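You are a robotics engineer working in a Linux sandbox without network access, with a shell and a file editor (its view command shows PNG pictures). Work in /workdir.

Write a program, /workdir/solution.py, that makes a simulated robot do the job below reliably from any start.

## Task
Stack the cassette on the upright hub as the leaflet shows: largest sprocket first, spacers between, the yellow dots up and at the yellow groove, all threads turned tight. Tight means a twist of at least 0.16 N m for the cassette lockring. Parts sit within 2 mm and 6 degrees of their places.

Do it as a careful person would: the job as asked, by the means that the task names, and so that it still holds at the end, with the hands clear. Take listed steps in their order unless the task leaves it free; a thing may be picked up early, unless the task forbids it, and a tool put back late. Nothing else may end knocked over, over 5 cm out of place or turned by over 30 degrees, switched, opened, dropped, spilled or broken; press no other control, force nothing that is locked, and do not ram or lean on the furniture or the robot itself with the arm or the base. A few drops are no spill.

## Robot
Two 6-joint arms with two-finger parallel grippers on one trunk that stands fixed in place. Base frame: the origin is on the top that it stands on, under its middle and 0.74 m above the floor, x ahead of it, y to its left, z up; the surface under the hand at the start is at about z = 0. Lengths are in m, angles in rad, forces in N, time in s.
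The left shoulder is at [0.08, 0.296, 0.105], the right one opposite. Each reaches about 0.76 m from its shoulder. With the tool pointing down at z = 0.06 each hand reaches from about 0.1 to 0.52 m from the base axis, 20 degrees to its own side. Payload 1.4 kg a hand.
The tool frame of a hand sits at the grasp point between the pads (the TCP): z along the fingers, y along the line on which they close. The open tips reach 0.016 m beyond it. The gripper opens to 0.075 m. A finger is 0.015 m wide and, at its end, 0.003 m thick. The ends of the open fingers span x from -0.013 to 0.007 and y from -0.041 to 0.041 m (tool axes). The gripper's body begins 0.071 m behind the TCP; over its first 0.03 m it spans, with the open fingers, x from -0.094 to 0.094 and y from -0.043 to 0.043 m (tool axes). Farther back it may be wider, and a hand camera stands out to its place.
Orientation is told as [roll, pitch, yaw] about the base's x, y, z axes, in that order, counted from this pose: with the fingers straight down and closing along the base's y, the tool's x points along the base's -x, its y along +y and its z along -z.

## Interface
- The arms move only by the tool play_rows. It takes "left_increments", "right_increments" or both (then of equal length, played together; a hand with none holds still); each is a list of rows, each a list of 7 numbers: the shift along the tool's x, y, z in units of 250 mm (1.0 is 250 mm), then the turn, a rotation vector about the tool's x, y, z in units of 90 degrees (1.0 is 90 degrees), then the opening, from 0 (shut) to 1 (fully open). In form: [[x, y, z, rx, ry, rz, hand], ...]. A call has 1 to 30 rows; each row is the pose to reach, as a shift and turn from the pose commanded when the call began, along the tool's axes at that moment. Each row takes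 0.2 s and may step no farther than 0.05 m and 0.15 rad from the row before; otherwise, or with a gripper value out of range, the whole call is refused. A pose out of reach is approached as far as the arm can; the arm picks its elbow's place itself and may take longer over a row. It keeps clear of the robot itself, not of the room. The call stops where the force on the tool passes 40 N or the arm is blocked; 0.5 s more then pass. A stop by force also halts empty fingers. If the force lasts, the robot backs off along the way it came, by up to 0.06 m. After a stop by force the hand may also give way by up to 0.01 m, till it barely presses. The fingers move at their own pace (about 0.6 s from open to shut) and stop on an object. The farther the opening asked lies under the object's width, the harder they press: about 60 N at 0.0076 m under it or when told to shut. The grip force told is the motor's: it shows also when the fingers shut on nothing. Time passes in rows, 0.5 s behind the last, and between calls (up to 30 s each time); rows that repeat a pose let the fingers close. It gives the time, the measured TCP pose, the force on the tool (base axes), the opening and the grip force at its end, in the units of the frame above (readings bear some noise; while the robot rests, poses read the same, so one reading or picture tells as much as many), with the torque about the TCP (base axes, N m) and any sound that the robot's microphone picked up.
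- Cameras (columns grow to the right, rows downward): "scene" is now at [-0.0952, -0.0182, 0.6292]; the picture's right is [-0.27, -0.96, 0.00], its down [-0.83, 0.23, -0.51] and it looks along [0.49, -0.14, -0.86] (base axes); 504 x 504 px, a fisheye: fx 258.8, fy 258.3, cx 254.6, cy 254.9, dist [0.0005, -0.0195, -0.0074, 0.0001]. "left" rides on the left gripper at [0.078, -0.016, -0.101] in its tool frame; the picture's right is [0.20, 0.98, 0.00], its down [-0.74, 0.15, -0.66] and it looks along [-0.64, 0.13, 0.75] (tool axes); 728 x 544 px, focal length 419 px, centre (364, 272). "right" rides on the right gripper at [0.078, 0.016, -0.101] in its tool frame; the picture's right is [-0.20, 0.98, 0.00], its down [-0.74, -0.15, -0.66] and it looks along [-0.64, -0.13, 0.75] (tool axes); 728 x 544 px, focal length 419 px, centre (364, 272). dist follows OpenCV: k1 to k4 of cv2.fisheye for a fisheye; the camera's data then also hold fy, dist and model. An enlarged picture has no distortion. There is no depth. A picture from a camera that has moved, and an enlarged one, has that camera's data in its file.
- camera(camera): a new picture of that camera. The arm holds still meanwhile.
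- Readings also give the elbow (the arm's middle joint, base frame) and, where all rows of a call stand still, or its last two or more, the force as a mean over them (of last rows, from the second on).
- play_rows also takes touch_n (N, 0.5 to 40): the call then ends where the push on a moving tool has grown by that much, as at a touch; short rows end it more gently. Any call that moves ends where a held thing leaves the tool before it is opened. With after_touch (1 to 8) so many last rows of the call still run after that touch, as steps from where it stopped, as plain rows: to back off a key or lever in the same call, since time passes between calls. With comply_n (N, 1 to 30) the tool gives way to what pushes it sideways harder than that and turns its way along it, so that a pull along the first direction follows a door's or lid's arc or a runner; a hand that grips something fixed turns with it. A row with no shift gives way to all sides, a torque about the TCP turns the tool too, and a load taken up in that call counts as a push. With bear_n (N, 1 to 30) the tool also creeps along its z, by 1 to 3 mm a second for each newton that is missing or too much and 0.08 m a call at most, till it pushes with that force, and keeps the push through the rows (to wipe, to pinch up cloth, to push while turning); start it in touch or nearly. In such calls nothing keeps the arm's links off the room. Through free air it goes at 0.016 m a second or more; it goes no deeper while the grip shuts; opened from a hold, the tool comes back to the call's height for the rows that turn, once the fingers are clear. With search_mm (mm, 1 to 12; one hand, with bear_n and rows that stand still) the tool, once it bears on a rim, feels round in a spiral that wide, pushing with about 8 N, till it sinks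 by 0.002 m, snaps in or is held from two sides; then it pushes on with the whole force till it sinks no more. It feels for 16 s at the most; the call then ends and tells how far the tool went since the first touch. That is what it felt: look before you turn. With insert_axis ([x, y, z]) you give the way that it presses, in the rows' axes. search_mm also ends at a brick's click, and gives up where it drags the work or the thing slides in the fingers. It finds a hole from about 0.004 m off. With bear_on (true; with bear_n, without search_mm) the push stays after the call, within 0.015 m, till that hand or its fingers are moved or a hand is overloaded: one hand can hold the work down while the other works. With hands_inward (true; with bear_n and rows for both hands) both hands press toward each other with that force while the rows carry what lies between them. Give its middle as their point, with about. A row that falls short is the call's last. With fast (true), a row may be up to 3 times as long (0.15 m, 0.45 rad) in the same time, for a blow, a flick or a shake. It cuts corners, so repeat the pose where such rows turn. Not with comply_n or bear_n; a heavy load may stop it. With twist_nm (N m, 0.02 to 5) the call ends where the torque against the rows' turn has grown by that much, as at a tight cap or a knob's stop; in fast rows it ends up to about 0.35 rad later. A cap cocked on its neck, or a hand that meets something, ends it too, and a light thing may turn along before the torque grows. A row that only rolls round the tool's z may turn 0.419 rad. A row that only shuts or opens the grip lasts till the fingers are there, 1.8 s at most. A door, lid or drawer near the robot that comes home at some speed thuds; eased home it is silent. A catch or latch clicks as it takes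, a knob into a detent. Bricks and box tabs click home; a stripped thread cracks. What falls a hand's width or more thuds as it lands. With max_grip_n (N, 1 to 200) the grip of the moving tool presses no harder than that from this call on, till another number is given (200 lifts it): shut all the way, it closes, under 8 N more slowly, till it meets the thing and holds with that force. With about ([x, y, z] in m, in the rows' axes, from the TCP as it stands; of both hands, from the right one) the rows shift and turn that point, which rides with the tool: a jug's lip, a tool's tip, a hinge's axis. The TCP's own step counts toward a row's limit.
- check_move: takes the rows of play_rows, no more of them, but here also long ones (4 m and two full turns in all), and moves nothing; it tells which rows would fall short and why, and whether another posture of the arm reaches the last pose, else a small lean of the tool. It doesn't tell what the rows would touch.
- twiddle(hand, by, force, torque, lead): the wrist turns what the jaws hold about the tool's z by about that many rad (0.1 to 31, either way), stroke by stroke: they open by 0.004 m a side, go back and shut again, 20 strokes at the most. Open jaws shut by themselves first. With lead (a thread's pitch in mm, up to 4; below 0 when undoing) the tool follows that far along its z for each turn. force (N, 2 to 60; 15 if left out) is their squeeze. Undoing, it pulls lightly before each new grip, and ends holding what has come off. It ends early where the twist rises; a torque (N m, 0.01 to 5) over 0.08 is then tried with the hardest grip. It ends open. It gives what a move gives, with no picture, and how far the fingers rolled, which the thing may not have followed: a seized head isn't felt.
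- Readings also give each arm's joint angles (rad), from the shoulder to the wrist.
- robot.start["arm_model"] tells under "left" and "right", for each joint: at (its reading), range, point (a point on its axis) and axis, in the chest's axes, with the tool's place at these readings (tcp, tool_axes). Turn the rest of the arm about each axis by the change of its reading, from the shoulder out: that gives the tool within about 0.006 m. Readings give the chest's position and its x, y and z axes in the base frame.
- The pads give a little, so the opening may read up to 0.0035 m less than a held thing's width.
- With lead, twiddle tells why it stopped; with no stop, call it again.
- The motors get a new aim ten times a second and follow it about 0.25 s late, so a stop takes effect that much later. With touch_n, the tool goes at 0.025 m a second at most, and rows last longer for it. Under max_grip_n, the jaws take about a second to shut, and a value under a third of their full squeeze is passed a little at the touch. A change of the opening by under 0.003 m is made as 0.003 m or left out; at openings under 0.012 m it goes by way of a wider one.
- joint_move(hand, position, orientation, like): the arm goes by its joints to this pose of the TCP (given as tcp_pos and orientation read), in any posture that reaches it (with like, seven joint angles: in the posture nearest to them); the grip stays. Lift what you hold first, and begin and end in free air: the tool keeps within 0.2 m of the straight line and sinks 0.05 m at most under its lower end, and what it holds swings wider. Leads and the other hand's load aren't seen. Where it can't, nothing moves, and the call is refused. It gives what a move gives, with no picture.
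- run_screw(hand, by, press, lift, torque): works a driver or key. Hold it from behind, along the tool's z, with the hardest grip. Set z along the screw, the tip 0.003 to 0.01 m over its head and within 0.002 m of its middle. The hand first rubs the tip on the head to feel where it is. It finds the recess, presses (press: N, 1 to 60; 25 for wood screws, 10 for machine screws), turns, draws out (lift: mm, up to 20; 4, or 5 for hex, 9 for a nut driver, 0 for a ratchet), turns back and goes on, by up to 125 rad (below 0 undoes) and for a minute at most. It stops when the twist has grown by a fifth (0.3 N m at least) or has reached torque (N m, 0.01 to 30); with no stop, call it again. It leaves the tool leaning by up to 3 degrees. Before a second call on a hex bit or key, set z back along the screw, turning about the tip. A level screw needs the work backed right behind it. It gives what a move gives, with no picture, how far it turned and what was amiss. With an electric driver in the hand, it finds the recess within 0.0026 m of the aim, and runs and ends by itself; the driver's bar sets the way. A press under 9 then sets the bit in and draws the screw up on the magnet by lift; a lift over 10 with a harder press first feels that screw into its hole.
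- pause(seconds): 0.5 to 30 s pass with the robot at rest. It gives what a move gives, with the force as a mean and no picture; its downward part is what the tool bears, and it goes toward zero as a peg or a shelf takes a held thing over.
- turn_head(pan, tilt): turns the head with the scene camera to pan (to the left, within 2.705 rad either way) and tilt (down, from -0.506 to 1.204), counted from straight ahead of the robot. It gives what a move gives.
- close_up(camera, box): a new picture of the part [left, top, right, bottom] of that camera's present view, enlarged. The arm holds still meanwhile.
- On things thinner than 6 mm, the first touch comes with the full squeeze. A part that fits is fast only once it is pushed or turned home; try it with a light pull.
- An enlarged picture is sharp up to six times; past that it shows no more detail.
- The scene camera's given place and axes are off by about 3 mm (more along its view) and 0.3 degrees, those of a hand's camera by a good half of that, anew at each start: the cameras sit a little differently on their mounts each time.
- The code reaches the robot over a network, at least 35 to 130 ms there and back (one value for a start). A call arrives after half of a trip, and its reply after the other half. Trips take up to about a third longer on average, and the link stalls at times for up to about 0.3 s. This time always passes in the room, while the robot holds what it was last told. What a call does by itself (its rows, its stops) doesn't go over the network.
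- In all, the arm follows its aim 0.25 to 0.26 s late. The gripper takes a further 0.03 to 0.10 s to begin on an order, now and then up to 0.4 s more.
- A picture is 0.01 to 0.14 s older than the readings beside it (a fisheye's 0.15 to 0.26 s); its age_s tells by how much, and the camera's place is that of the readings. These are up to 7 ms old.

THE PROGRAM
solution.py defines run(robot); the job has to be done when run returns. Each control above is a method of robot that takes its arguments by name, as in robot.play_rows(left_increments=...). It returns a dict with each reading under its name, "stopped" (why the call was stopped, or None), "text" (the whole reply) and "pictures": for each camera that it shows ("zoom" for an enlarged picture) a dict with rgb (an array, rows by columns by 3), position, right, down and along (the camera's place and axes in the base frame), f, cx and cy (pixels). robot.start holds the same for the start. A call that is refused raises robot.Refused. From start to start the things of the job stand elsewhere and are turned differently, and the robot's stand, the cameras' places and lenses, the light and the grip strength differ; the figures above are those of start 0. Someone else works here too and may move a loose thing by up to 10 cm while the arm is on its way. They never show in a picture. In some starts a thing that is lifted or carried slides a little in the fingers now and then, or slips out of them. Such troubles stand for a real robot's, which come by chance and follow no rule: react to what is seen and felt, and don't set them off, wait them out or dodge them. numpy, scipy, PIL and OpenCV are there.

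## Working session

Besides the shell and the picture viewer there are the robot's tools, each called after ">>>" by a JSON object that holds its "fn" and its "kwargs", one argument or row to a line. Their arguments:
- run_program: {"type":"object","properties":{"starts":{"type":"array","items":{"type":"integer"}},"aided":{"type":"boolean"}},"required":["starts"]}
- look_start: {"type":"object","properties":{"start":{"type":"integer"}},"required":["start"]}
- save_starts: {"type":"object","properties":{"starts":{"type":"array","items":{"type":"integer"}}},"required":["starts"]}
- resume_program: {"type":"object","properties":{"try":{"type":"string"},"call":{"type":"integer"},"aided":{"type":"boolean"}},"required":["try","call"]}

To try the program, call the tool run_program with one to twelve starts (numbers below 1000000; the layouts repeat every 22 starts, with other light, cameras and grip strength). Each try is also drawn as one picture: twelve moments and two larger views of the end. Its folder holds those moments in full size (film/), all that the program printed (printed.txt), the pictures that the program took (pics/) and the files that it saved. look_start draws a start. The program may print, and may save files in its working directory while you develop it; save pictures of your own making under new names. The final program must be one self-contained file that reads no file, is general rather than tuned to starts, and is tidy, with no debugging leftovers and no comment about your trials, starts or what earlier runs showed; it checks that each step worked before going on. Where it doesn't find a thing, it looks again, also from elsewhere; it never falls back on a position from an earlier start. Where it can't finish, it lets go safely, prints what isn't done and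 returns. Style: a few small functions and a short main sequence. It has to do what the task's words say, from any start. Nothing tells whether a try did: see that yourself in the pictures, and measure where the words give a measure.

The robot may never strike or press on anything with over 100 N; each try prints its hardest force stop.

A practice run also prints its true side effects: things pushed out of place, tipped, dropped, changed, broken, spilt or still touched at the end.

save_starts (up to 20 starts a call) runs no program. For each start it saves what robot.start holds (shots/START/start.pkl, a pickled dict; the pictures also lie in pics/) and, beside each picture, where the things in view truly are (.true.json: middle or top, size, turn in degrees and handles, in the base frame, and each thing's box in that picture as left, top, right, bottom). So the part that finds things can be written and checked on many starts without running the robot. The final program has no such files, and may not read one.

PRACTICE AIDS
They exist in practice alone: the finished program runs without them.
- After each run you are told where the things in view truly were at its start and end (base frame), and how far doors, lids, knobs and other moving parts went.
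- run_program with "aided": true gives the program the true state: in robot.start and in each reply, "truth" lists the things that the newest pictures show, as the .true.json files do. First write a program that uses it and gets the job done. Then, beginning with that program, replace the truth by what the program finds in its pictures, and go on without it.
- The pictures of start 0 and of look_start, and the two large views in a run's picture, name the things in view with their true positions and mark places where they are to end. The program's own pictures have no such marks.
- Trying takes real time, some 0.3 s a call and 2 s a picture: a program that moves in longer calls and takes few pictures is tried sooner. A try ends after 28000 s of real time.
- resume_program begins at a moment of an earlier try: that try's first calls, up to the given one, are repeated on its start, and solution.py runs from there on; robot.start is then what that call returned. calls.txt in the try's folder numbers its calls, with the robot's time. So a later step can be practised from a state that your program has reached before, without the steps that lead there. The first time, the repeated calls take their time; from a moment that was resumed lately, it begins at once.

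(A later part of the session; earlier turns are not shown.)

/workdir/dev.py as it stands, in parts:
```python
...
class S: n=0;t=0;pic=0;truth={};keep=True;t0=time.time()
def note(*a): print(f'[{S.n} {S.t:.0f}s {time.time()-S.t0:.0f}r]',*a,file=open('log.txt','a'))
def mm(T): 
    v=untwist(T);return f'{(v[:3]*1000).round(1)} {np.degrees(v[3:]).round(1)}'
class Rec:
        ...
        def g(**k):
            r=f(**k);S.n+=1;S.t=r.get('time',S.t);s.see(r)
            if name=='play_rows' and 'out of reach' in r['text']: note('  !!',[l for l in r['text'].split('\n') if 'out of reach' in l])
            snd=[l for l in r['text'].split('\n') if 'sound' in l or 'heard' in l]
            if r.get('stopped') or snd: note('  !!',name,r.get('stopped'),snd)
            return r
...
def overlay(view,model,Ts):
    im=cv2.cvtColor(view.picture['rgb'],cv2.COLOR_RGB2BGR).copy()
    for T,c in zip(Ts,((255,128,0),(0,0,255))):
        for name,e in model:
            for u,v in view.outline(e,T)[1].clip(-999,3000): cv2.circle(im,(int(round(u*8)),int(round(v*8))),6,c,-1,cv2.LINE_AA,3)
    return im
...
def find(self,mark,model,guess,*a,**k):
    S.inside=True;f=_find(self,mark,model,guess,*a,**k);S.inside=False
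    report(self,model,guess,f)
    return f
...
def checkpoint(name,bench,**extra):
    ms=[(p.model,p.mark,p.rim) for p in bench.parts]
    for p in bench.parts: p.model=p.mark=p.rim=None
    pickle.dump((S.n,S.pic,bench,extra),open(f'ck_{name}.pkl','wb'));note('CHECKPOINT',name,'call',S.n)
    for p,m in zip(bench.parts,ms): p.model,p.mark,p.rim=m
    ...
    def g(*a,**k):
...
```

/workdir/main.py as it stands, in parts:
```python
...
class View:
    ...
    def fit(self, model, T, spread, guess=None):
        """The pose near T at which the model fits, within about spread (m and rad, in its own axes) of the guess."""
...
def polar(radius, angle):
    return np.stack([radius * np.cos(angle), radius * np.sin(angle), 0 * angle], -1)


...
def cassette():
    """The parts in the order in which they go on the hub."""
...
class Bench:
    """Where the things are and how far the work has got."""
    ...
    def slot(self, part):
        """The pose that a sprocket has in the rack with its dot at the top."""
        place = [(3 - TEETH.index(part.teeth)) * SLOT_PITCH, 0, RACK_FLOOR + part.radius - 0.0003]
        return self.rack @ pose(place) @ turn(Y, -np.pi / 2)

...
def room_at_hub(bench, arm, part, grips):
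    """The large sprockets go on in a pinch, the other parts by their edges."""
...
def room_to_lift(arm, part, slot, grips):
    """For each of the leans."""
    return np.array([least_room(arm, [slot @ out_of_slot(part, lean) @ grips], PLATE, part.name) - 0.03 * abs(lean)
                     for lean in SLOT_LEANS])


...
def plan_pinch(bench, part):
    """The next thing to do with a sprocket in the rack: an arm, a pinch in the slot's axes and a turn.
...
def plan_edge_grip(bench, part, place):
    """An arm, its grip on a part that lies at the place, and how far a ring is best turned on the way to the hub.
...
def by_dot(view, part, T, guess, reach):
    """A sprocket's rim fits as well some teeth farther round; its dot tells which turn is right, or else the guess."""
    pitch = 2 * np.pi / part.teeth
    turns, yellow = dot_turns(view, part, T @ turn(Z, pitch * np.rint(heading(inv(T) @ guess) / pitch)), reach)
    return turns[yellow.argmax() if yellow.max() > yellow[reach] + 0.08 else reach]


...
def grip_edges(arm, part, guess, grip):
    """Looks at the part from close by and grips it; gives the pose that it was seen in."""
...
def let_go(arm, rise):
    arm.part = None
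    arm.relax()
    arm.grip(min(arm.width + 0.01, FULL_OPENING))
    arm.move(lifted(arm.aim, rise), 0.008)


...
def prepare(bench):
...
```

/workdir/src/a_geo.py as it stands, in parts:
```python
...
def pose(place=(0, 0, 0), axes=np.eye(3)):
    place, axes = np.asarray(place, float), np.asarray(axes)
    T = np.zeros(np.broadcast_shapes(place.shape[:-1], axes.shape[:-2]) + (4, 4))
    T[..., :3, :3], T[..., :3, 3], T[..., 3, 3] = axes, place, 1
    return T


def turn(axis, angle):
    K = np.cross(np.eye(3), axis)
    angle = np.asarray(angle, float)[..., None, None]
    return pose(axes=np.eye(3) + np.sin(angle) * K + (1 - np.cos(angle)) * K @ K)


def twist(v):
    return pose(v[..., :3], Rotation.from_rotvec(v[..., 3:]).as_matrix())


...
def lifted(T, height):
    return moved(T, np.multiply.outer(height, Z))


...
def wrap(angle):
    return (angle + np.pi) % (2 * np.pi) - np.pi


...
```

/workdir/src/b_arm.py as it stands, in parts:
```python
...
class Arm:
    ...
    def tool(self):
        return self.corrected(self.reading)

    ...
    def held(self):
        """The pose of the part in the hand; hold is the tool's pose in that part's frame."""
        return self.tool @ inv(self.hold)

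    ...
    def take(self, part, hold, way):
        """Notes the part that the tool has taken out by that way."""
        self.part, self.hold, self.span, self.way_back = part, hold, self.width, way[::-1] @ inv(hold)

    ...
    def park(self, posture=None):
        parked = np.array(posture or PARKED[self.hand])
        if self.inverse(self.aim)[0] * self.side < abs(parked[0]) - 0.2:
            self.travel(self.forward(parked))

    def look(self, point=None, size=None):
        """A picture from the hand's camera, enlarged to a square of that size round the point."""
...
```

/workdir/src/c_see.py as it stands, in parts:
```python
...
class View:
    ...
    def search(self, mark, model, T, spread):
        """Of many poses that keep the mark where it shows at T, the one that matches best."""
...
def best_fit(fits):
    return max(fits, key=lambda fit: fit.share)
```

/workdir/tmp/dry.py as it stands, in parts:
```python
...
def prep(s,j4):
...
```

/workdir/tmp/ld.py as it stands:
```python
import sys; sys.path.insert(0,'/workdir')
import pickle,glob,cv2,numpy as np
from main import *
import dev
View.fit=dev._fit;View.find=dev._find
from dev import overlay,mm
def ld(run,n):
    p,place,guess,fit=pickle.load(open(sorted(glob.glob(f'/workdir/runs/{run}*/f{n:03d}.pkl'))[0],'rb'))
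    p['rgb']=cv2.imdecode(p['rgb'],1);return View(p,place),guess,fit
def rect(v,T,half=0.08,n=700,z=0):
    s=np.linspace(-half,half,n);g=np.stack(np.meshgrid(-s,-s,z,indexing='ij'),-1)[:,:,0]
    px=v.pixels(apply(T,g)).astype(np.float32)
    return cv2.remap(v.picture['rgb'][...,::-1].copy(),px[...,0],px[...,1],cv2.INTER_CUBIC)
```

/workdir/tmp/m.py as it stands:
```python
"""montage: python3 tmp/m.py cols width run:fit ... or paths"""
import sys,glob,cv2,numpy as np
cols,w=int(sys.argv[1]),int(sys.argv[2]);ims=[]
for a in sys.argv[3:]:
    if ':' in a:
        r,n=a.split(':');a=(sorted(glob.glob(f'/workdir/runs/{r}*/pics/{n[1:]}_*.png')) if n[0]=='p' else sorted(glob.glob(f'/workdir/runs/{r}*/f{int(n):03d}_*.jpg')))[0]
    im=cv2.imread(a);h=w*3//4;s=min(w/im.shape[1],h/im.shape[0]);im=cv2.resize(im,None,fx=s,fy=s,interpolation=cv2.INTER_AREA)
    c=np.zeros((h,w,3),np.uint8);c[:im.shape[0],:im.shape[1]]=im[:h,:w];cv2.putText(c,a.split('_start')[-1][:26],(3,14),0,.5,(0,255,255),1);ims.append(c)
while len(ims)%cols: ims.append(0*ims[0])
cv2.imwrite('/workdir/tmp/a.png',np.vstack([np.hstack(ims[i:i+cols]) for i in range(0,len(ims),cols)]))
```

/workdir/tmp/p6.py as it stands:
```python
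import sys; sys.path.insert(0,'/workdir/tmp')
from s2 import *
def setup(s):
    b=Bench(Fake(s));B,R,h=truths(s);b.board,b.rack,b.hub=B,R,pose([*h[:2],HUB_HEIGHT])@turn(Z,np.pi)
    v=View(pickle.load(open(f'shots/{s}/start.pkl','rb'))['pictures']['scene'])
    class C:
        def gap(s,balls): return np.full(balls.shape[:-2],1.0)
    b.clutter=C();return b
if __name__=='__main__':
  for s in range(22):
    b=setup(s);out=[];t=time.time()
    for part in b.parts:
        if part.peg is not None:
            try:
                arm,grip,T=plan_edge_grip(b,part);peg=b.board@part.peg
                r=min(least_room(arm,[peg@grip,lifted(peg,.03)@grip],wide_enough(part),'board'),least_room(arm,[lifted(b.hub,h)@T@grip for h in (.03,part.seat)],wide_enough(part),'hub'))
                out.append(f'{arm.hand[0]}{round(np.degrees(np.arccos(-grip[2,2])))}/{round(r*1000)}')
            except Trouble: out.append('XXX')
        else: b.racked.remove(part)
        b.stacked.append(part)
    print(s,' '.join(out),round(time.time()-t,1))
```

```bash
cd /workdir && cat tmp/dry.py | head -70; cat > tmp/j6.py <<'E'
import sys; sys.path.insert(0,'/workdir/tmp')
from dry import *
from multiprocessing import Pool
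def job(a):
    s,mode,j4=a
    main.SLOT_LEANS=(0,) if mode==0 else (0,0.12,-0.12)
    b=prep(s,j4);o=[]
    for part in b.parts:
        if part.peg is None and part.teeth>=28:
            n=0
            try:
                for _ in range(6):
                    arm,grip,ang=plan_pinch(b,part)
                    if not ang: break
                    part.rolled+=ang;n+=1
                hold=turn(Z,-part.rolled)@grip
                rl=room_to_lift(arm,part,b.slot(part),grip)
                back=-grip[:3,2];tip=(grip@pose(0.016*Z))[:3,3];sk=np.degrees(wrap(np.arctan2(tip[1],tip[0])-np.arctan2(back[1],back[0])))
                o.append(f'{arm.hand[0]}{n} k{sk:.0f} h{1000*room_at_hub(b,arm,part,hold):.0f} l{1000*rl.max():.0f}{"*" if rl.argmax() else ""}')
            except Trouble as e: o.append('X')
        if part in b.racked: b.racked.remove(part)
        b.stacked.append(part)
    return s,o
if __name__=='__main__':
    with Pool(2) as p:
        R=[p.map(job,[(s,int(l),0) for s in range(22)]) for l in sys.argv[1:]]
    for rs in zip(*R): print(rs[0],' || '.join(' | '.join(r[1]) for r in rs))
E
time python3 tmp/j6.py 0 1
```

```text
"""dry run of the motion planning: python3 tmp/dry.py j4deg layouts..."""
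import sys; sys.path.insert(0,'/workdir/tmp')
from p6 import *
import main,traceback,glob,os
class Dummy:
    def __init__(s,*a): s.place=pose([0,0,.6]);s.picture=None
    def find(s,mark,model,guess,*a,**k): return Fit(guess,0.9,np.eye(6)*1e8) 
    def at_height(s,T,h): return T
    def fit(s,model,T,*a): return Fit(T,0.9,np.eye(6)*1e8)
def home(b):
    for a in b.arms: a.barred=[]
    for a in b.arms:
        a.part=None;a.told=links(a.base,np.array(PARKED[a.hand]))[-1];T=a.told@DOWN
        b.robot.r[a.hand+'_tcp_pos']=T[:3,3];b.robot.r[a.hand+'_orientation']=Rotation.from_matrix(T[:3,:3]).as_euler('xyz')
    for a in b.arms: a.reply=b.robot.r
def prep(s,j4):
    f=sorted(glob.glob(f'/workdir/runs/*_start{s}/ck_0.pkl'))
    b=setup(s);b.robot.r['text']=''
    if f:
        try: o=pickle.load(open(f[-1],'rb'))[2];b.clutter=o.clutter
        except Exception: pass
    for a in b.arms: a.error[3]=np.radians(j4)
    home(b)
    return b
if __name__=='__main__':
  j4=float(sys.argv[1]);out=[]
  main.Arm.look=lambda *a,**k:Dummy();main.Bench.look=lambda *a,**k:Dummy()
  main.seen_pinch=lambda arm,looks,*a:(out.append('H') if len(looks)==1 else 0,arm.hold)[1]
  main.is_seated=lambda b,p:True
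  main.by_dot=lambda v,p,T,*a:T
  main.find_loose=lambda *a:None
  _ho=main.hand_over
  main.hand_over=lambda *a:(out.append('@'),_ho(*a))[1]
  main.feel_rim=lambda *a:0.0016
  main.retry=lambda n,step,rec:step()
  _roll=main.roll_in_slot
  def roll(arm,*a): out.append('~');return _roll(arm,*a)
  main.roll_in_slot=roll
  _grip=main.Arm.grip
  def grip(self,opening,**k):
    _grip(self,opening,**k)
    if opening==0: self.reply[self.hand+'_gripper_width']=cur[0];self.opening=cur[0]
  main.Arm.grip=grip
  for nm in ('put_on_pinched','put_on_by_edge'):
    def w(f):
        def g(b,arm,*a): out.append(arm.hand[0]);return f(b,arm,*a)
        return g
    setattr(main,nm,w(getattr(main,nm)))
  def st(b,arm):
    main.line_up(b,arm);main.lower(arm,b.hub,0.008)
    span=free_turn(room_at_hub(b,arm,arm.part,turn(Z,-STROKE)@arm.hold))
    out.append(f'lock {arm.hand[0]} {np.degrees(span):.0f} lean{np.degrees(np.arccos(-arm.hold[2,2])):.0f}');main.stroke(b,arm)
  main.start_thread=st
  main.tighten=lambda b,arm:main.let_go(arm,0.023)
  for s in map(int,sys.argv[2:] or range(22)):
    t=time.time();del out[:]
    b=prep(s,j4)
    for part in b.parts:
        cur=[0.0012 if part.peg is None else 2*part.radius-0.001];out.append(' ')
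        try: stack(b,part)
        except Trouble as e:
            out.append(f'[{part.name}: {e} @{[x.name for x in traceback.extract_tb(e.__traceback__)][2:]}]')
            if part in b.racked: b.racked.remove(part)
            if part not in b.stacked: b.stacked.append(part)
            home(b)
    print(s,''.join(out),f'rows {b.robot.rows} {time.time()-t:.0f}s',flush=True)
(0, ['l0 k90 h14 l7', 'l0 k75 h15 l16', 'l0 k45 h15 l16']) l0 k90 h14 l7 | l0 k75 h15 l16 | l0 k45 h15 l16 || l0 k90 h20 l16* | l0 k75 h17 l16* | l0 k45 h15 l16*
(1, ['r1 k90 h15 l20', 'r1 k75 h13 l20', 'l2 k15 h15 l20']) r1 k90 h15 l20 | r1 k75 h13 l20 | l2 k15 h15 l20 || r1 k90 h15 l20 | l0 k75 h7 l6* | l0 k75 h11 l13*
(2, ['r1 k-60 h20 l20', 'l0 k75 h15 l15', 'l0 k45 h16 l17']) r1 k-60 h20 l20 | l0 k75 h15 l15 | l0 k45 h16 l17 || l0 k90 h20 l16* | l0 k75 h17 l16* | l0 k45 h16 l17
(3, ['l0 k-75 h14 l14', 'l1 k15 h14 l17', 'l1 k0 h17 l20']) l0 k-75 h14 l14 | l1 k15 h14 l17 | l1 k0 h17 l20 || l0 k-75 h14 l14 | l1 k15 h14 l17 | l1 k0 h17 l20
(4, ['l6 k90 h-9 l3', 'l1 k-60 h20 l20', 'l1 k0 h17 l20']) l6 k90 h-9 l3 | l1 k-60 h20 l20 | l1 k0 h17 l20 || l5 k90 h20 l16* | l1 k-60 h20 l20 | l1 k0 h17 l20
(5, ['l1 k30 h20 l20', 'l1 k15 h20 l20', 'l1 k0 h17 l20']) l1 k30 h20 l20 | l1 k15 h20 l20 | l1 k0 h17 l20 || l1 k30 h20 l20 | l1 k15 h20 l20 | l1 k0 h17 l20
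(6, ['l1 k60 h20 l20', 'l1 k0 h19 l20', 'l0 k60 h15 l16']) l1 k60 h20 l20 | l1 k0 h19 l20 | l0 k60 h15 l16 || l1 k60 h20 l20 | l1 k0 h19 l20 | l0 k60 h15 l16
(7, ['l1 k30 h20 l20', 'l1 k15 h20 l20', 'l1 k0 h17 l20']) l1 k30 h20 l20 | l1 k15 h20 l20 | l1 k0 h17 l20 || l1 k30 h20 l20 | l1 k15 h20 l20 | l1 k0 h17 l20
(8, ['l1 k30 h20 l20', 'l1 k15 h20 l20', 'l1 k0 h17 l20']) l1 k30 h20 l20 | l1 k15 h20 l20 | l1 k0 h17 l20 || l1 k30 h20 l20 | l1 k15 h20 l20 | l1 k0 h17 l20
(9, ['X', 'r3 k75 h17 l12', 'l0 k60 h14 l17']) X | r3 k75 h17 l12 | l0 k60 h14 l17 || l0 k105 h5 l16* | l0 k90 h10 l16* | l0 k60 h14 l17
(10, ['l1 k15 h13 l19', 'l1 k0 h14 l20', 'l1 k0 h17 l20']) l1 k15 h13 l19 | l1 k0 h14 l20 | l1 k0 h17 l20 || l1 k15 h13 l19 | l1 k0 h14 l20 | l1 k0 h17 l20
(11, ['r2 k75 h20 l20', 'l1 k15 h14 l17', 'l1 k0 h17 l20']) r2 k75 h20 l20 | l1 k15 h14 l17 | l1 k0 h17 l20 || r2 k75 h20 l20 | l1 k15 h14 l17 | l1 k0 h17 l20
(12, ['l1 k60 h20 l20', 'l0 k60 h18 l17', 'l0 k45 h16 l20']) l1 k60 h20 l20 | l0 k60 h18 l17 | l0 k45 h16 l20 || l0 k75 h20 l16* | l0 k60 h18 l17 | l0 k45 h16 l20
(13, ['r4 k75 h17 l20', 'l0 k90 h15 l16', 'l0 k60 h15 l17']) r4 k75 h17 l20 | l0 k90 h15 l16 | l0 k60 h15 l17 || r4 k75 h17 l20 | l0 k75 h15 l16* | l0 k-60 h15 l16*
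(14, ['l1 k30 h20 l20', 'l1 k15 h20 l20', 'l1 k0 h17 l20']) l1 k30 h20 l20 | l1 k15 h20 l20 | l1 k0 h17 l20 || l1 k30 h20 l20 | l1 k15 h20 l20 | l0 k60 h15 l16*
(15, ['r2 k75 h20 l20', 'l1 k0 h13 l18', 'r2 k0 h17 l20']) r2 k75 h20 l20 | l1 k0 h13 l18 | r2 k0 h17 l20 || r2 k75 h20 l20 | l1 k0 h13 l18 | r2 k0 h17 l20
(16, ['r0 k90 h6 l20', 'r0 k90 h11 l20', 'r0 k90 h12 l20']) r0 k90 h6 l20 | r0 k90 h11 l20 | r0 k90 h12 l20 || r0 k90 h6 l20 | r0 k90 h11 l20 | r0 k90 h12 l20
(17, ['l0 k90 h20 l20', 'l1 k-15 h17 l18', 'l0 k60 h15 l20']) l0 k90 h20 l20 | l1 k-15 h17 l18 | l0 k60 h15 l20 || l0 k90 h20 l20 | l1 k-15 h17 l18 | l0 k60 h15 l20
(18, ['l2 k15 h13 l13', 'l1 k0 h17 l19', 'l1 k0 h17 l20']) l2 k15 h13 l13 | l1 k0 h17 l19 | l1 k0 h17 l20 || l2 k15 h13 l16* | l1 k0 h17 l19 | l1 k0 h17 l20
(19, ['l1 k30 h20 l20', 'l1 k15 h20 l20', 'l1 k0 h17 l20']) l1 k30 h20 l20 | l1 k15 h20 l20 | l1 k0 h17 l20 || l1 k30 h20 l20 | l1 k15 h20 l20 | l0 k60 h15 l16*
(20, ['l0 k90 h20 l18', 'l0 k75 h17 l19', 'l0 k60 h15 l19']) l0 k90 h20 l18 | l0 k75 h17 l19 | l0 k60 h15 l19 || l0 k75 h16 l16* | l0 k75 h17 l19 | l0 k45 h16 l16*
(21, ['l1 k30 h20 l20', 'l1 k15 h20 l20', 'l1 k15 h17 l18']) l1 k30 h20 l20 | l1 k15 h20 l20 | l1 k15 h17 l18 || l1 k30 h20 l20 | l1 k15 h20 l20 | l1 k15 h17 l18
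real	0m31.269s
user	0m57.645s
sys	0m0.459s
```

```bash
cd /workdir && tail -32 runs/063_start323/log.txt | cut -c1-230; grep -n "!!\|??" runs/063_start326/log.txt | cut -c1-250; grep -B6 -m1 "!!" runs/063_start326/log.txt | cut -c1-200
```

```text
[245 564s 584r]   wiggle 1 part [ -0.6   0.1 -24.3] [-0.6  0.7 -0.1] aim [ -0.4   0.7 -31.4] [0.1 0.2 0.1] F [-1.7, -1.6, 3.7] w 39.2
[245 564s 584r] slip_on -> -24.3 depth -26.3
[248 568s 592r] let_go right P [255.3 -33.4 189.5] lag [-0.  -0.7 -0.7] [ 0.1 -0.1 -0. ] F [-0.8, -1.3, -0.8] w 49.3 0.1
[251 576s 599r] f048 is_seated share 0.98 off [-2.8  0.3 -3.1] [-0.1  0.2  0. ] at [259.9 -31.1 131.9]
[251 576s 599r] STACKED spacer 3 [-0.   0.2  0.8] [-0.1  0.2  0. ]
[251 576s 600r] CHECKPOINT 6 call 251
[251 576s 600r] plan 24 left from 5 tip -40 side -1 turn 70 rolled 0.0 0.4
[253 583s 607r] f049 <genexpr> share 0.61 off [-4.4 -1.7 -6. ] [-1.1  1.8 -0. ] at [238.3 125.8  61.6]
[253 583s 607r] f050 <genexpr> share 0.61 off [-4.4 -1.7 -6. ] [-1.1  1.8 -0. ] at [238.3 125.8  61.7]
[253 583s 607r] plan 24 left from -5 tip -5 side -1 turn 70 rolled -0.0 0.3
[257 592s 615r] pinch left P [241.  122.  113.9] lag [ 0. -0.  0.] [-0. -0.  0.] F [-0.6, -1.0, 0.3] w 1.0 58.3
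[258 593s 616r] pinch_racked left P [238.2 121.1 114.3] lag [0.3 0.1 0.3] [-0.1  0.   0.1] F [-1.3, 1.5, 0.5] w 1.0 58.3
[261 599s 626r] roll_in_slot left P [213.  193.7  92.7] lag [-1.   0.9 -2.2] [0.3 0.2 0.1] F [-0.1, -2.9, -0.8] w 19.8 0.0
[261 599s 626r] plan 24 left from 50 tip 65 side -1 turn 0 rolled 70.0 0.4
[263 605s 633r] f051 <genexpr> share 0.68 off [0.8 0.8 2. ] [-1.2 -0.2  2.9] at [236.  126.2  61.1]
[263 605s 634r] f052 <genexpr> share 0.68 off [0.8 0.8 2. ] [-1.2 -0.2  2.9] at [236.  126.2  61.2]
[263 605s 634r] plan 24 left from 50 tip 95 side -1 turn 0 rolled 72.9 0.5
[268 616s 643r] pinch left P [220.9 172.3  68.5] lag [ 0. -0. -0.] [0. 0. 0.] F [-0.6, -0.5, 0.1] w 1.0 57.9
[269 616s 645r] pinch_racked left P [222.4 172.2  68.4] lag [ 0.2 -0.5 -0.1] [ 0.  -0.2 -0.1] F [-0.9, 0.1, -0.1] w 1.0 58.0
[271 619s 649r] lift_from_slot left P [221.8 173.1  89.2] lag [-1.4  1.6 -4.1] [0.5 0.3 0.3] F [0.0, -0.5, -0.9] w 1.0 57.6
[274 631s 667r] f053 find_hub_again share 0.44 off [-0.2  1.1 -0.7] [-0.2 -1.1  1.1] at [257.3 -31.9 161.3]
[276 634s 671r] f054 seen_pinch share 0.22 off [-7.8 10.8  6.9] [ 1.2 -2.3  0.1] at [264.6 -41.3 190.4]
[277 634s 674r] f055 seen_pinch share 0.56 off [ 0.6  9.7 -1.2] [-0.9  1.4  4.5] at [256.3 -40.4 182.2]
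[277 634s 674r] grip change [ 0.6  9.8 -1.1] [ -1.1   1.3 -10.5]
[282 643s 683r]   wiggle 1 part [-0.3 -0.7 -2. ] [ 0.4  0.  -0.4] aim [ 0.6  0.4 -1. ] [ 0.6 -0.  -0.2] F [0.1, 1.1, 0.2] w 1.0
[283 645s 687r]   wiggle 1 part [-0.5 -0.9 -8.7] [-0.2  0.1 -0.2] aim [ 0.6  0.5 -6. ] [ 0.6 -0.  -0.2] F [-1.0, 2.0, -0.1] w 1.0
[284 648s 690r]   wiggle 1 part [ -0.6  -1.1 -16. ] [-0.2  0.  -0.1] aim [  0.6   0.6 -12.6] [ 0.6 -0.  -0.2] F [0.1, 0.3, -4.1] w 1.0
[285 650s 695r]   wiggle 1 part [  0.4  -1.  -20.3] [ 0.6  0.1 -0.4] aim [  0.6   0.6 -19.9] [ 0.6 -0.  -0.2] F [0.3, 1.2, 1.2] w 1.0
[285 650s 695r] slip_on -> -20.3 depth -20.0
[287 653s 707r]   !! ["left hand out of reach, approached as far as the arm can: row 6 (row 6: the arm would meet the robot's body; short by 0.007 m and 0.0 rad)"]
[288 654s 709r]   ?? trouble ('the left arm was held up',) ['follow', 'move', 'put_on_pinched', 'put_on']
[293 671s 725r] f056 find_hub_again share 0.61 off [-1.1  1.5 -1.3] [-0.  -0.8  1.3] at [258.1 -32.3 160.7]
212:[340 744s 843r]   ?? trouble ('the hub is not seen',) ['find_hub_again', 'watchers', 'put_on_pinched', 'put_on']
321:[516 1106s 1219r]   !! ["right hand out of reach, approached as far as the arm can: row 5 (row 5: the arm would meet the robot's body; short by 0.004 m and 0.0 rad)"]
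322:[517 1107s 1220r]   ?? trouble ('the right arm was held up',) ['follow', 'grip_edges', 'fetch_flat']
459:[843 1654s 3065r]   !! play_rows stopped in row 8 (right hand): the torque grew by the amount asked; the commanded pose is now the measured one []
463:[853 1667s 3122r]   !! play_rows stopped in row 3 (right hand): the torque grew by the amount asked; the commanded pose is now the measured one []
[513 1099s 1215r] f097 is_seated share 0.99 off [-0.2 -0.1 -0.7] [0.1 0.3 0. ] at [ 309.1 -186.8  150.2]
[513 1099s 1215r] STACKED spacer 7 [-0.1 -0.2 -0.5] [0.1 0.3 0. ]
[513 1099s 1215r] CHECKPOINT 14 call 513
[513 1099s 1215r] plan the 14 tooth sprocket right lean 15 head -167 turn 0 0.1
[515 1104s 1218r] f098 spot_flat share 0.64 off [ 0.4 -2.4 -0.6] [-0.1 -0.3 -0.4] at [ 167.3 -361.9   24.3]
[515 1104s 1218r] f099 spot_flat share 0.64 off [-0. -0.  0.] [ 0.1 -0.2 -0.1] at [ 167.3 -361.8   24.3]
[516 1106s 1219r]   !! ["right hand out of reach, approached as far as the arm can: row 5 (row 5: the arm would meet the robot's body; short by 0.004 m and 0.0 rad)"]
```

```bash
cd /workdir && cat > tmp/depth.py <<'E'
import re,glob,sys,numpy as np
np.set_printoptions(precision=1,suppress=True,linewidth=200)
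D={}
for r in sorted(glob.glob('runs/045_*')+glob.glob('runs/063_*')+glob.glob('runs/041_*')):
    cur=None
    for l in open(r+'/log.txt'):
        m=re.search(r'plan (spacer \d|the \d+ tooth|the lockring)',l)
        if m: cur=m.group(1);first=True
        if 'line_up share' in l and cur and first:
            v=re.findall(r'\[([^\]]*)\]',l);first=False
            D.setdefault(cur if 'spacer' not in cur else 'spacer',[]).append([*map(float,v[1].split()),*map(float,v[2].split()),int(r.split('start')[1])])
for k,v in D.items():
    v=np.array(v);print(k,len(v),'mean',v[:,:6].mean(0),'sd',v[:,:6].std(0));
    if k!='spacer': print('   z',np.sort(v[:,2]))
    else: print('   z pct',np.percentile(v[:,2],[0,2,10,50,90,98,100]))
E
python3 tmp/depth.py; python3 tmp/m.py 2 700 063_start317:99 063_start317:100 063_start317:119 063_start317:91
```

```text
spacer 207 mean [-0.4  0.   0.2  0.  -0.   0. ] sd [0.5 0.4 0.5 0.7 0.7 0. ]
   z pct [-1.4 -0.9 -0.6  0.2  0.8  1.3  1.9]
the 14 tooth 22 mean [ 0.  -0.1  0.5  0.1 -0.4 -0.4] sd [0.5 0.5 0.4 0.7 0.6 1.2]
   z [-0.3 -0.1  0.   0.1  0.2  0.3  0.3  0.3  0.4  0.5  0.5  0.5  0.5  0.6  0.7  0.8  0.8  0.9  0.9  0.9  1.2  1.3]
the 12 tooth 20 mean [-0.2  0.1  0.4  0.4 -0.2  0.3] sd [0.6 0.9 0.7 0.7 0.5 1.5]
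   z [-1.4 -0.8 -0.3 -0.1  0.2  0.3  0.3  0.4  0.4  0.4  0.4  0.5  0.5  0.6  0.6  0.8  0.8  0.9  1.   2.5]
the 11 tooth 19 mean [-0.3  0.2  0.3  0.1 -0.1 -0.7] sd [0.7 0.5 0.3 0.8 0.5 0.9]
   z [-0.3 -0.2 -0.1 -0.1  0.  -0.   0.1  0.2  0.2  0.2  0.3  0.3  0.4  0.4  0.5  0.6  0.6  0.9  1. ]
the lockring 19 mean [-0.  -0.1  0.4 -0.3  0.7  0.3] sd [0.3 0.4 0.4 0.3 0.8 2.5]
   z [-0.2 -0.2 -0.1  0.1  0.1  0.2  0.3  0.3  0.4  0.4  0.4  0.4  0.5  0.5  0.8  0.8  1.   1.2  1.2]
```

View /workdir/tmp/a.png

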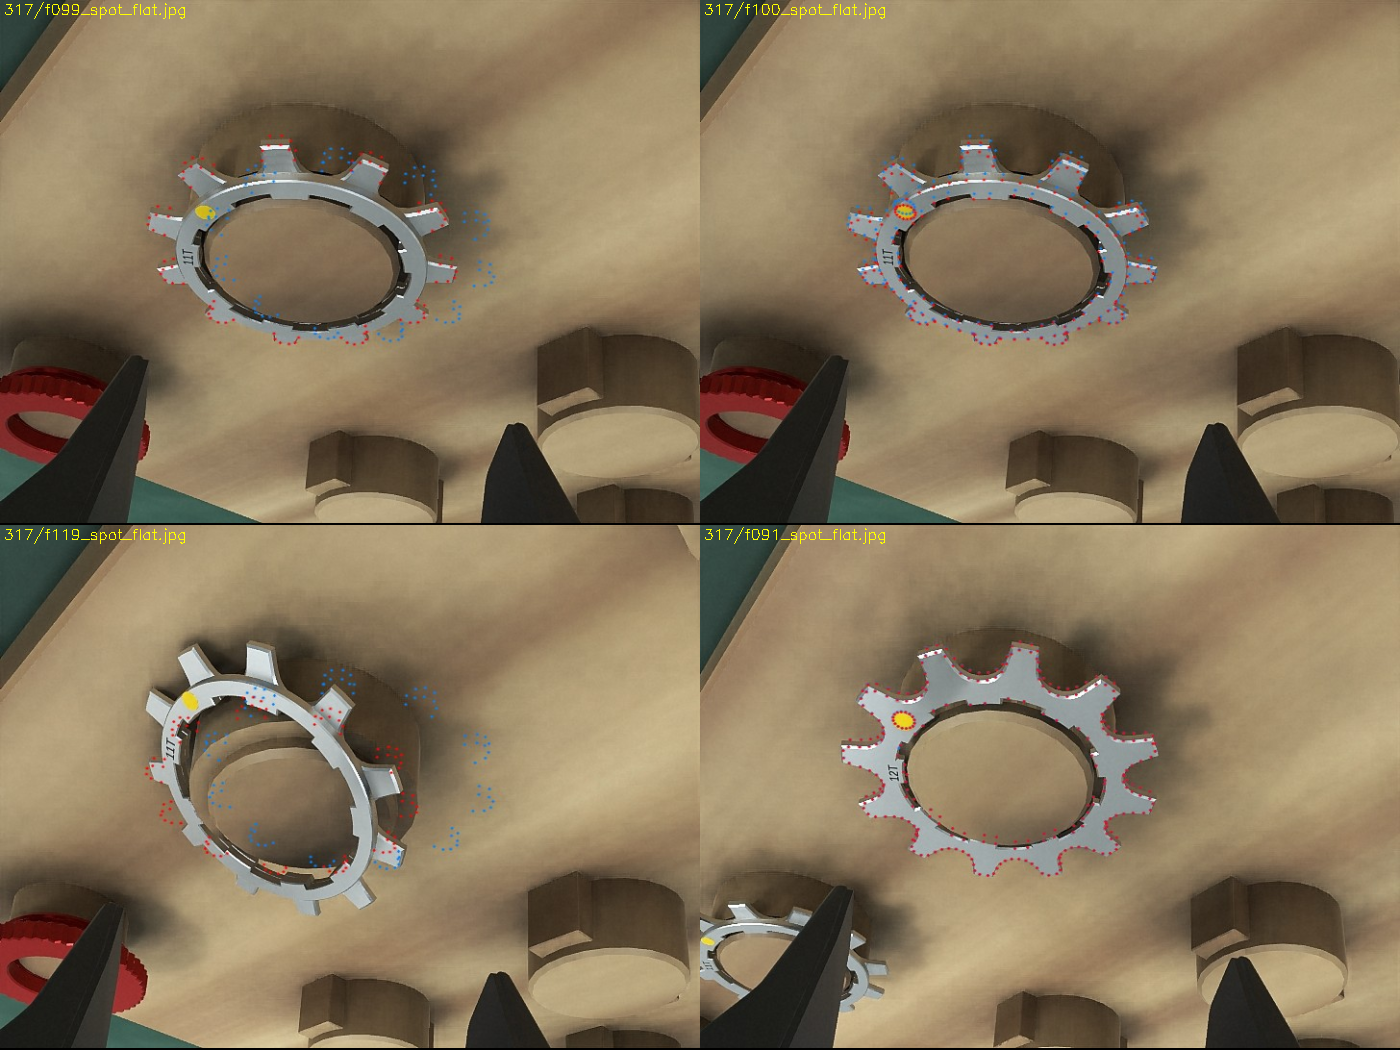

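```bash
cd /workdir && cat > solution.py <<'E'
import sys; sys.path.insert(0,'/workdir')
from dev import *
def run(robot):
    b=Bench(Rec(robot));prepare(b);checkpoint('0',b)
    S.verbose=True
    for k in range(5):
        part=b.parts[18]
        place=b.board@part.peg
        try:
            arm,grip,turned=plan_edge_grip(b,part,place);arm.other.park()
            seen=grip_edges(arm,part,place,grip)
        except Trouble as e:
            note('FAIL',e);spot=None
            arm.look(arm.tool[:3,3],0.09);b.look(place[:3,3],0.12);return
        arm.take(part,grip,lifted(arm.aim,np.arange(6)*0.006))
        view=arm.look(arm.held[:3,3],0.09)
        view.find(part.mark, part.model, arm.held, 0.005, [0.002] * 3 + [0.04, 0.04, 0.06])
        let_go(arm,0.03)
        if k%2: arm.park()
E
```

```text
(no output)
```

>>> {"fn": "run_program", "kwargs": {
  "starts": [317,119]
}}

```text
start 317: the program ran to its end; ended at 173 s after 93 calls; force stops 0; side effects: none; picture: runs/068_start317/film.png
truly, at the start (base frame, m): thirty six tooth sprocket middle [0.506, 0.307, 0.086], turned 90.0 degrees; sprocket spacer middle [0.358, -0.055, 0.027], turned -91.0 degrees; thirty two tooth sprocket middle [0.467, 0.307, 0.078], turned 90.0 degrees; sprocket spacer middle [0.356, -0.127, 0.027], turned -91.0 degrees; twenty eight tooth sprocket middle [0.429, 0.307, 0.07], turned 90.0 degrees; sprocket spacer middle [0.354, -0.199, 0.027], turned -91.0 degrees; twenty four tooth sprocket middle [0.391, 0.307, 0.062], turned 90.0 degrees; sprocket spacer middle [0.352, -0.271, 0.027], turned -91.0 degrees; twenty one tooth sprocket middle [0.352, 0.308, 0.056], turned 90.0 degrees; sprocket spacer middle [0.351, -0.343, 0.027], turned -91.0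 degrees; eighteen tooth sprocket middle [0.314, 0.308, 0.05], turned 90.0 degrees; sprocket spacer middle [0.287, -0.089, 0.027], turned -91.0 degrees; sixteen tooth sprocket middle [0.276, 0.308, 0.046], turned 90.0 degrees; sprocket spacer middle [0.285, -0.161, 0.027], turned -91.0 degrees; fourteen tooth sprocket middle [0.206, -0.063, 0.025], turned -91.0 degrees; sprocket spacer middle [0.283, -0.233, 0.027], turned -91.0 degrees
truly, at the end (base frame, m): thirty six tooth sprocket middle [0.506, 0.307, 0.086], turned 90.0 degrees; thirty two tooth sprocket middle [0.467, 0.307, 0.078], turned 90.0 degrees; twenty eight tooth sprocket middle [0.429, 0.307, 0.07], turned 90.0 degrees; twenty four tooth sprocket middle [0.391, 0.307, 0.062], turned 90.0 degrees; sprocket spacer middle [0.353, -0.271, 0.027], turned -91.0 degrees; twenty one tooth sprocket middle [0.352, 0.308, 0.056], turned 90.0 degrees; sprocket spacer middle [0.351, -0.342, 0.027], turned -92.0 degrees; eighteen tooth sprocket middle [0.314, 0.308, 0.05], turned 90.0 degrees; sixteen tooth sprocket middle [0.276, 0.308, 0.046], turned 90.0 degrees; fourteen tooth sprocket middle [0.206, -0.063, 0.025], turned -91.0 degrees; sprocket spacer middle [0.284, -0.233, 0.027], turned -91.0 degrees; twelve tooth sprocket middle [0.204, -0.153, 0.025], turned -91.0 degrees; sprocket spacer middle [0.282, -0.305, 0.027], turned -92.0 degrees; eleven tooth sprocket middle [0.202, -0.237, 0.026], turned -87.0 degrees; cassette lockring middle [0.199, -0.322, 0.025], turned -92.0 degrees; spacer board middle [0.275, -0.196, 0.015], turned -91.0 degrees

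start 119: the program ran to its end; ended at 165 s after 92 calls; force stops 0; side effects: none; picture: runs/068_start119/film.png
truly, at the start (base frame, m): thirty six tooth sprocket middle [0.506, 0.307, 0.086], turned 90.0 degrees; thirty two tooth sprocket middle [0.467, 0.307, 0.078], turned 90.0 degrees; twenty eight tooth sprocket middle [0.429, 0.307, 0.07], turned 90.0 degrees; sprocket spacer middle [0.354, -0.199, 0.027], turned -91.0 degrees; twenty four tooth sprocket middle [0.391, 0.307, 0.062], turned 90.0 degrees; sprocket spacer middle [0.352, -0.271, 0.027], turned -91.0 degrees; twenty one tooth sprocket middle [0.352, 0.308, 0.056], turned 90.0 degrees; sprocket spacer middle [0.351, -0.343, 0.027], turned -91.0 degrees; eighteen tooth sprocket middle [0.314, 0.308, 0.05], turned 90.0 degrees; sprocket spacer middle [0.287, -0.089, 0.027], turned -91.0 degrees; sixteen tooth sprocket middle [0.276, 0.308, 0.046], turned 90.0 degrees; sprocket spacer middle [0.285, -0.161, 0.027], turned -91.0 degrees; fourteen tooth sprocket middle [0.206, -0.063, 0.025], turned -91.0 degrees; twelve tooth sprocket middle [0.203, -0.153, 0.025], turned -91.0 degrees; eleven tooth sprocket middle [0.201, -0.238, 0.026], turned -91.0 degrees; cassette lockring middle [0.199, -0.323, 0.025], turned -91.0 degrees
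truly, at the end (base frame, m): thirty six tooth sprocket middle [0.506, 0.307, 0.086], turned 90.0 degrees; thirty two tooth sprocket middle [0.467, 0.307, 0.078], turned 90.0 degrees; twenty eight tooth sprocket middle [0.429, 0.307, 0.07], turned 90.0 degrees; twenty four tooth sprocket middle [0.391, 0.307, 0.062], turned 90.0 degrees; sprocket spacer middle [0.353, -0.271, 0.027], turned -91.0 degrees; twenty one tooth sprocket middle [0.352, 0.308, 0.056], turned 90.0 degrees; sprocket spacer middle [0.351, -0.343, 0.027], turned -91.0 degrees; eighteen tooth sprocket middle [0.314, 0.308, 0.05], turned 90.0 degrees; sixteen tooth sprocket middle [0.276, 0.308, 0.046], turned 90.0 degrees; fourteen tooth sprocket middle [0.206, -0.063, 0.025], turned -91.0 degrees; sprocket spacer middle [0.284, -0.233, 0.027], turned -91.0 degrees; twelve tooth sprocket middle [0.204, -0.153, 0.025], turned -91.0 degrees; sprocket spacer middle [0.282, -0.305, 0.027], turned -91.0 degrees; eleven tooth sprocket middle [0.202, -0.237, 0.026], turned -92.0 degrees; cassette lockring middle [0.199, -0.323, 0.025], turned -91.0 degrees; spacer board middle [0.274, -0.197, 0.015], turned -91.0 degrees
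```

```bash
cd /workdir && sed -n '13,200p' runs/068_start317/log.txt | grep -v "travel\|let_go\|relax" | cut -c1-190 | head -60
```

```text
[26 71s 44r] CHECKPOINT 0 call 26
[26 71s 44r] plan the 11 tooth sprocket left lean 30 head 123 turn 0 0.0
[28 76s 48r] f011 spot_flat share 0.56 off [3.5 4.5 6.1] [ 1.4 -0.2  1. ] at [ 195.9 -240.9   31.1]
[28 76s 48r] f012 spot_flat share 0.62 off [-1.6  2.1 -1.2] [-0.  -0.3  0.6] at [ 197.4 -243.    29.9]
[29 78s 49r]    grip_edges/g left P [ 194.2 -237.2   46. ] lag [0.5 0.  2. ] [-0.3  0.3 -0.4] F [1.3, 0.7, -0.5] w 57.0 0.1
[30 79s 49r]    move/settle left P [ 194.6 -237.3   45.5] lag [ 1.3 -0.1  3.2] [-0.3  0.3 -0.3] F [0.2, -2.3, 0.9] w 57.0 0.0
[31 80s 50r]    move/settle left P [ 194.  -236.6   42.6] lag [1.5 0.5 1.6] [-0.2  0.5 -0.2] F [0.4, -0.5, 0.2] w 57.0 0.1
[32 81s 50r]    move/settle left P [ 193.  -237.9   43.4] lag [ 0.7 -0.3  1.3] [-0.1  0.1 -0.2] F [-1.0, 6.0, -0.9] w 57.0 0.0
[33 82s 52r]    grip/grip_edges left P [ 193.4 -237.9   43.8] lag [ 1.1 -0.3  1.7] [-0.4 -0.2 -0.1] F [1.4, -2.1, 1.4] w 47.8 54.3
[34 83s 53r] grip_edges left P [ 193.5 -238.    44. ] lag [ 0.1 -0.1  0.2] [0.2 0.1 0. ] F [-1.0, 6.9, -2.2] w 47.8 54.6
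[35 83s 55r] f013 run share 0.62 off [-0.4 -0.7  0.4] [ 2.1 -1.1  0.1] at [ 197.7 -243.1   30.4]
[38 87s 58r] plan the 11 tooth sprocket left lean 30 head 123 turn 0 0.0
[40 88s 59r] f014 spot_flat share 0.53 off [2.4 4.7 6.1] [ 1.6 -0.2  1. ] at [ 197.  -241.1   31.1]
[40 88s 59r] f015 spot_flat share 0.63 off [-1.3  1.7 -0.9] [-0.2 -0.3  0.5] at [ 198.3 -242.8   30.2]
[41 90s 60r]    grip_edges/g left P [ 193.9 -236.3   45.1] lag [-0.7  0.7  0.9] [-0.1  0.1 -0. ] F [-1.4, -0.6, 0.4] w 57.8 0.1
[42 91s 61r]    move/settle left P [ 195.8 -236.5   45.4] lag [0.7 1.  1.9] [-0.2  0.2  0.1] F [-0.4, -2.3, 0.4] w 57.8 0.1
[43 92s 61r]    move/settle left P [ 194.1 -237.4   44.1] lag [0.  0.5 1.6] [-0.1  0.2  0.1] F [-0.3, 1.8, 0.4] w 57.8 0.1
[44 94s 63r]    grip/grip_edges left P [ 194.6 -238.4   44.2] lag [ 0.5 -0.5  1.7] [-0.3  0.1  0.1] F [0.0, -1.8, 1.2] w 47.8 53.9
[45 95s 64r] grip_edges left P [ 194.6 -237.8   44.8] lag [0.  0.6 0.6] [0.1 0.1 0.1] F [-0.9, 6.1, -0.7] w 47.8 53.9
[46 95s 65r] f016 run share 0.58 off [-0.4 -0.7  0.5] [1.3 0.5 0.1] at [ 198.7 -243.    31.3]
[51 109s 72r] plan the 11 tooth sprocket left lean 30 head 123 turn 0 0.0
[54 119s 78r] f017 spot_flat share 0.54 off [0.8 5.  5.7] [ 1.6 -0.1  1. ] at [ 198.6 -241.4   30.7]
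[54 119s 78r] f018 spot_flat share 0.64 off [-1.3  1.6 -0.8] [-0.3 -0.4  0.4] at [ 199.8 -243.1   29.9]
[55 121s 79r]    grip_edges/g left P [ 195.7 -236.2   44.7] lag [-0.4  1.   0.8] [ 0.2  0.3 -0. ] F [0.8, -5.1, 1.5] w 57.8 0.0
[56 122s 79r]    move/settle left P [ 195.3 -236.7   43.5] lag [-1.2  1.3  0.2] [ 0.3  0.3 -0. ] F [0.0, 0.6, -0.6] w 57.8 0.0
[57 123s 80r]    grip/grip_edges left P [ 195.8 -237.4   43.7] lag [-0.7  0.6  0.5] [0.1 0.2 0.1] F [-1.1, 2.6, -0.5] w 48.0 53.7
[58 124s 81r] grip_edges left P [ 195.5 -237.5   44.1] lag [-0.3 -0.1  0.4] [-0. -0.  0.] F [0.2, -1.5, 0.4] w 48.0 53.9
[59 124s 82r] f019 run share 0.57 off [ 0.7 -1.7  0.7] [ 1.7 -0.8  3.7] at [ 198.5 -241.7   30.9]
[62 128s 85r] plan the 11 tooth sprocket left lean 30 head 123 turn 0 0.0
[64 129s 86r] f020 spot_flat share 0.58 off [0.6 3.8 6.5] [ 1.5 -0.3  4.7] at [ 198.9 -240.3   31.5]
[64 129s 86r] f021 spot_flat share 0.63 off [-1.4  1.9 -1. ] [-0.1 -0.3  0.4] at [ 200.3 -242.2   30.5]
[65 131s 87r]    grip_edges/g left P [ 196.9 -236.7   47.3] lag [ 0.7 -0.1  2.7] [-0.1 -0.1 -0.3] F [0.1, 0.0, 0.5] w 58.0 0.1
[66 132s 87r]    move/settle left P [ 196.1 -236.4   43.5] lag [0.4 0.1 1.2] [-0.  -0.1 -0.2] F [0.1, -1.3, -0.2] w 58.0 0.1
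[67 132s 88r]    move/settle left P [ 196.1 -236.3   43.1] lag [0.3 0.4 0. ] [ 0.1 -0.  -0.2] F [-1.4, 4.0, -1.4] w 58.0 0.0
[68 133s 88r]    move/settle left P [ 196.1 -236.1   42.5] lag [ 0.2  0.8 -1.7] [ 0.3  0.1 -0.2] F [-1.3, 5.5, -2.0] w 58.0 0.2
[69 134s 89r]    move/settle left P [ 195.8 -236.5   45.1] lag [-0.1  0.8 -0.7] [ 0.3  0.1 -0.1] F [-0.7, 0.9, 0.4] w 58.0 0.1
[70 135s 89r]    move/settle left P [ 198.2 -237.5   46.2] lag [ 1.8 -0.1  0.9] [0.  0.  0.1] F [0.5, -7.3, 1.3] w 58.0 0.1
[71 136s 89r]    move/settle left P [ 194.5 -237.3   44.1] lag [-0.3 -0.6  0.1] [-0.   0.1 -0. ] F [1.3, -7.4, 0.3] w 58.0 0.0
[72 137s 90r]    move/settle left P [ 195.5 -236.4   42.3] lag [-0.7 -0.3 -2. ] [0.1 0.2 0.1] F [0.8, -1.4, 1.0] w 58.0 0.0
[73 138s 90r]    move/settle left P [ 195.6 -235.7   42.6] lag [-1.1  0.6 -3.4] [0.2 0.4 0.2] F [0.1, -2.7, 0.0] w 58.0 0.1
[74 139s 91r]    grip/grip_edges left P [ 195.5 -236.1   42.6] lag [-1.2  0.2 -3.5] [ 0.1  0.2 -0.2] F [0.7, -1.2, 0.5] w 47.8 53.8
[75 140s 92r] grip_edges left P [ 195.8 -236.    42.1] lag [ 0.3  0.1 -0.4] [0.1 0.1 0.1] F [1.2, -2.0, 1.8] w 47.8 54.5
[76 140s 93r] f022 run share 0.55 off [-0.4  0.   2.2] [ 1.8 -0.5  1.6] at [ 200.2 -241.6   30.3]
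[81 153s 100r] plan the 11 tooth sprocket left lean 30 head 123 turn 0 0.0
[84 163s 105r] f023 spot_flat share 0.5 off [0.7 3.  6.1] [ 1.5 -0.3  5.7] at [ 198.7 -239.5   31.1]
[84 163s 105r] f024 spot_flat share 0.63 off [-1.3  2.  -1.1] [-0.2 -0.3  0.6] at [ 200.1 -241.4   30. ]
[85 165s 106r]    grip_edges/g left P [ 196.4 -234.5   44.8] lag [0.4 1.4 0.8] [ 0.2  0.1 -0. ] F [0.0, -0.2, 0.3] w 57.8 0.2
[86 166s 106r]    move/settle left P [ 194.8 -236.7   46.6] lag [-0.8  0.3  3.3] [ 0.   0.2 -0.2] F [-0.2, 2.0, -0.3] w 57.8 0.0
[87 166s 107r]    move/settle left P [ 195.7 -236.6   44.1] lag [-0.8 -0.3  2.9] [-0.1  0.2 -0.2] F [-0.2, -1.5, -0.2] w 57.8 0.0
[88 168s 108r]    grip/grip_edges left P [ 195.8 -236.9   42.6] lag [-0.7 -0.6  1.5] [-0.1  0.4 -0.1] F [0.3, -0.9, 1.3] w 47.8 54.1
[89 169s 109r] grip_edges left P [ 195.8 -237.    42.6] lag [-0.  -0.1 -0. ] [0. 0. 0.] F [-0.1, -0.3, 0.4] w 47.8 53.9
[90 169s 111r] f025 run share 0.56 off [-0.2 -1.1  1.8] [0.9 0.4 0.5] at [ 200.  -241.5   30.4]
```

```bash
cd /workdir
cat tmp/ed.py; cat > tmp/t1.py <<'E'
import sys; sys.path.insert(0,'/workdir/tmp')
from ld import *
import time
part=cassette()[18]
TILTS=twist(np.c_[np.zeros((12,3)),polar(np.tile((0.25,0.5),6),np.arange(12)*np.pi/6)])
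v,guess,_=ld('063_start317',119)
ims=[]
for spread in (0.1,0.15):
  for rep in range(2):
    t=time.time()
    fits=[v.find(part.rim,part.rim,guess@T,0.022,[0.005]*3+[spread,spread,0.15]) for T in TILTS]
    f=best_fit(fits);print(spread,np.round([x.share for x in fits],2),mm(inv(guess)@f.place),round(time.time()-t,1))
    T=by_dot(v,part,f.place,guess,5);g=v.fit(part.model,T,[0.005]*3+[0.03,0.03,0.06]);print('  ',g.share,mm(inv(guess)@g.place))
    ims.append(overlay(v,part.model,[guess,g.place]))
cv2.imwrite('/workdir/tmp/a.png',np.vstack([np.hstack(ims[:2]),np.hstack(ims[2:])]))
E
python3 tmp/t1.py
```

```text
def sub(p,*pairs):
    p='/workdir/'+p;s=open(p).read()
    for a,b in pairs:
        assert s.count(a)==1,(p,a,s.count(a))
        s=s.replace(a,b)
    open(p,'w').write(s)
def between(p,a,b,new):
    p='/workdir/'+p;s=open(p).read();i=s.index(a);j=s.index(b,i) if b else len(s)
    open(p,'w').write(s[:i]+new+s[j:])
0.1 [0.31 0.32 0.7  0.71 0.72 0.33 0.38 0.34 0.26 0.27 0.27 0.26] [11.1  6.2  5. ] [-6.5 27.6  0.3] 1.9
   0.595 [11.1  6.5  5.1] [-7.  27.2  0.7]
0.1 [0.33 0.35 0.7  0.71 0.72 0.41 0.37 0.31 0.31 0.34 0.28 0.27] [11.1  6.2  5. ] [-6.5 27.6  0.3] 1.9
   0.59 [11.1  6.5  5.1] [-7.  27.2  0.7]
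0.15 [0.31 0.32 0.71 0.72 0.71 0.42 0.34 0.35 0.28 0.34 0.3  0.3 ] [11.1  6.2  5. ] [-6.5 27.6  0.3] 1.9
   0.595 [11.1  6.5  5.1] [-7.  27.2  0.7]
0.15 [0.31 0.31 0.71 0.71 0.72 0.73 0.32 0.34 0.32 0.4  0.32 0.28] [11.1  6.2  5. ] [-6.5 27.6  0.3] 1.8
   0.595 [11.1  6.5  5.1] [-7.  27.2  0.7]
```

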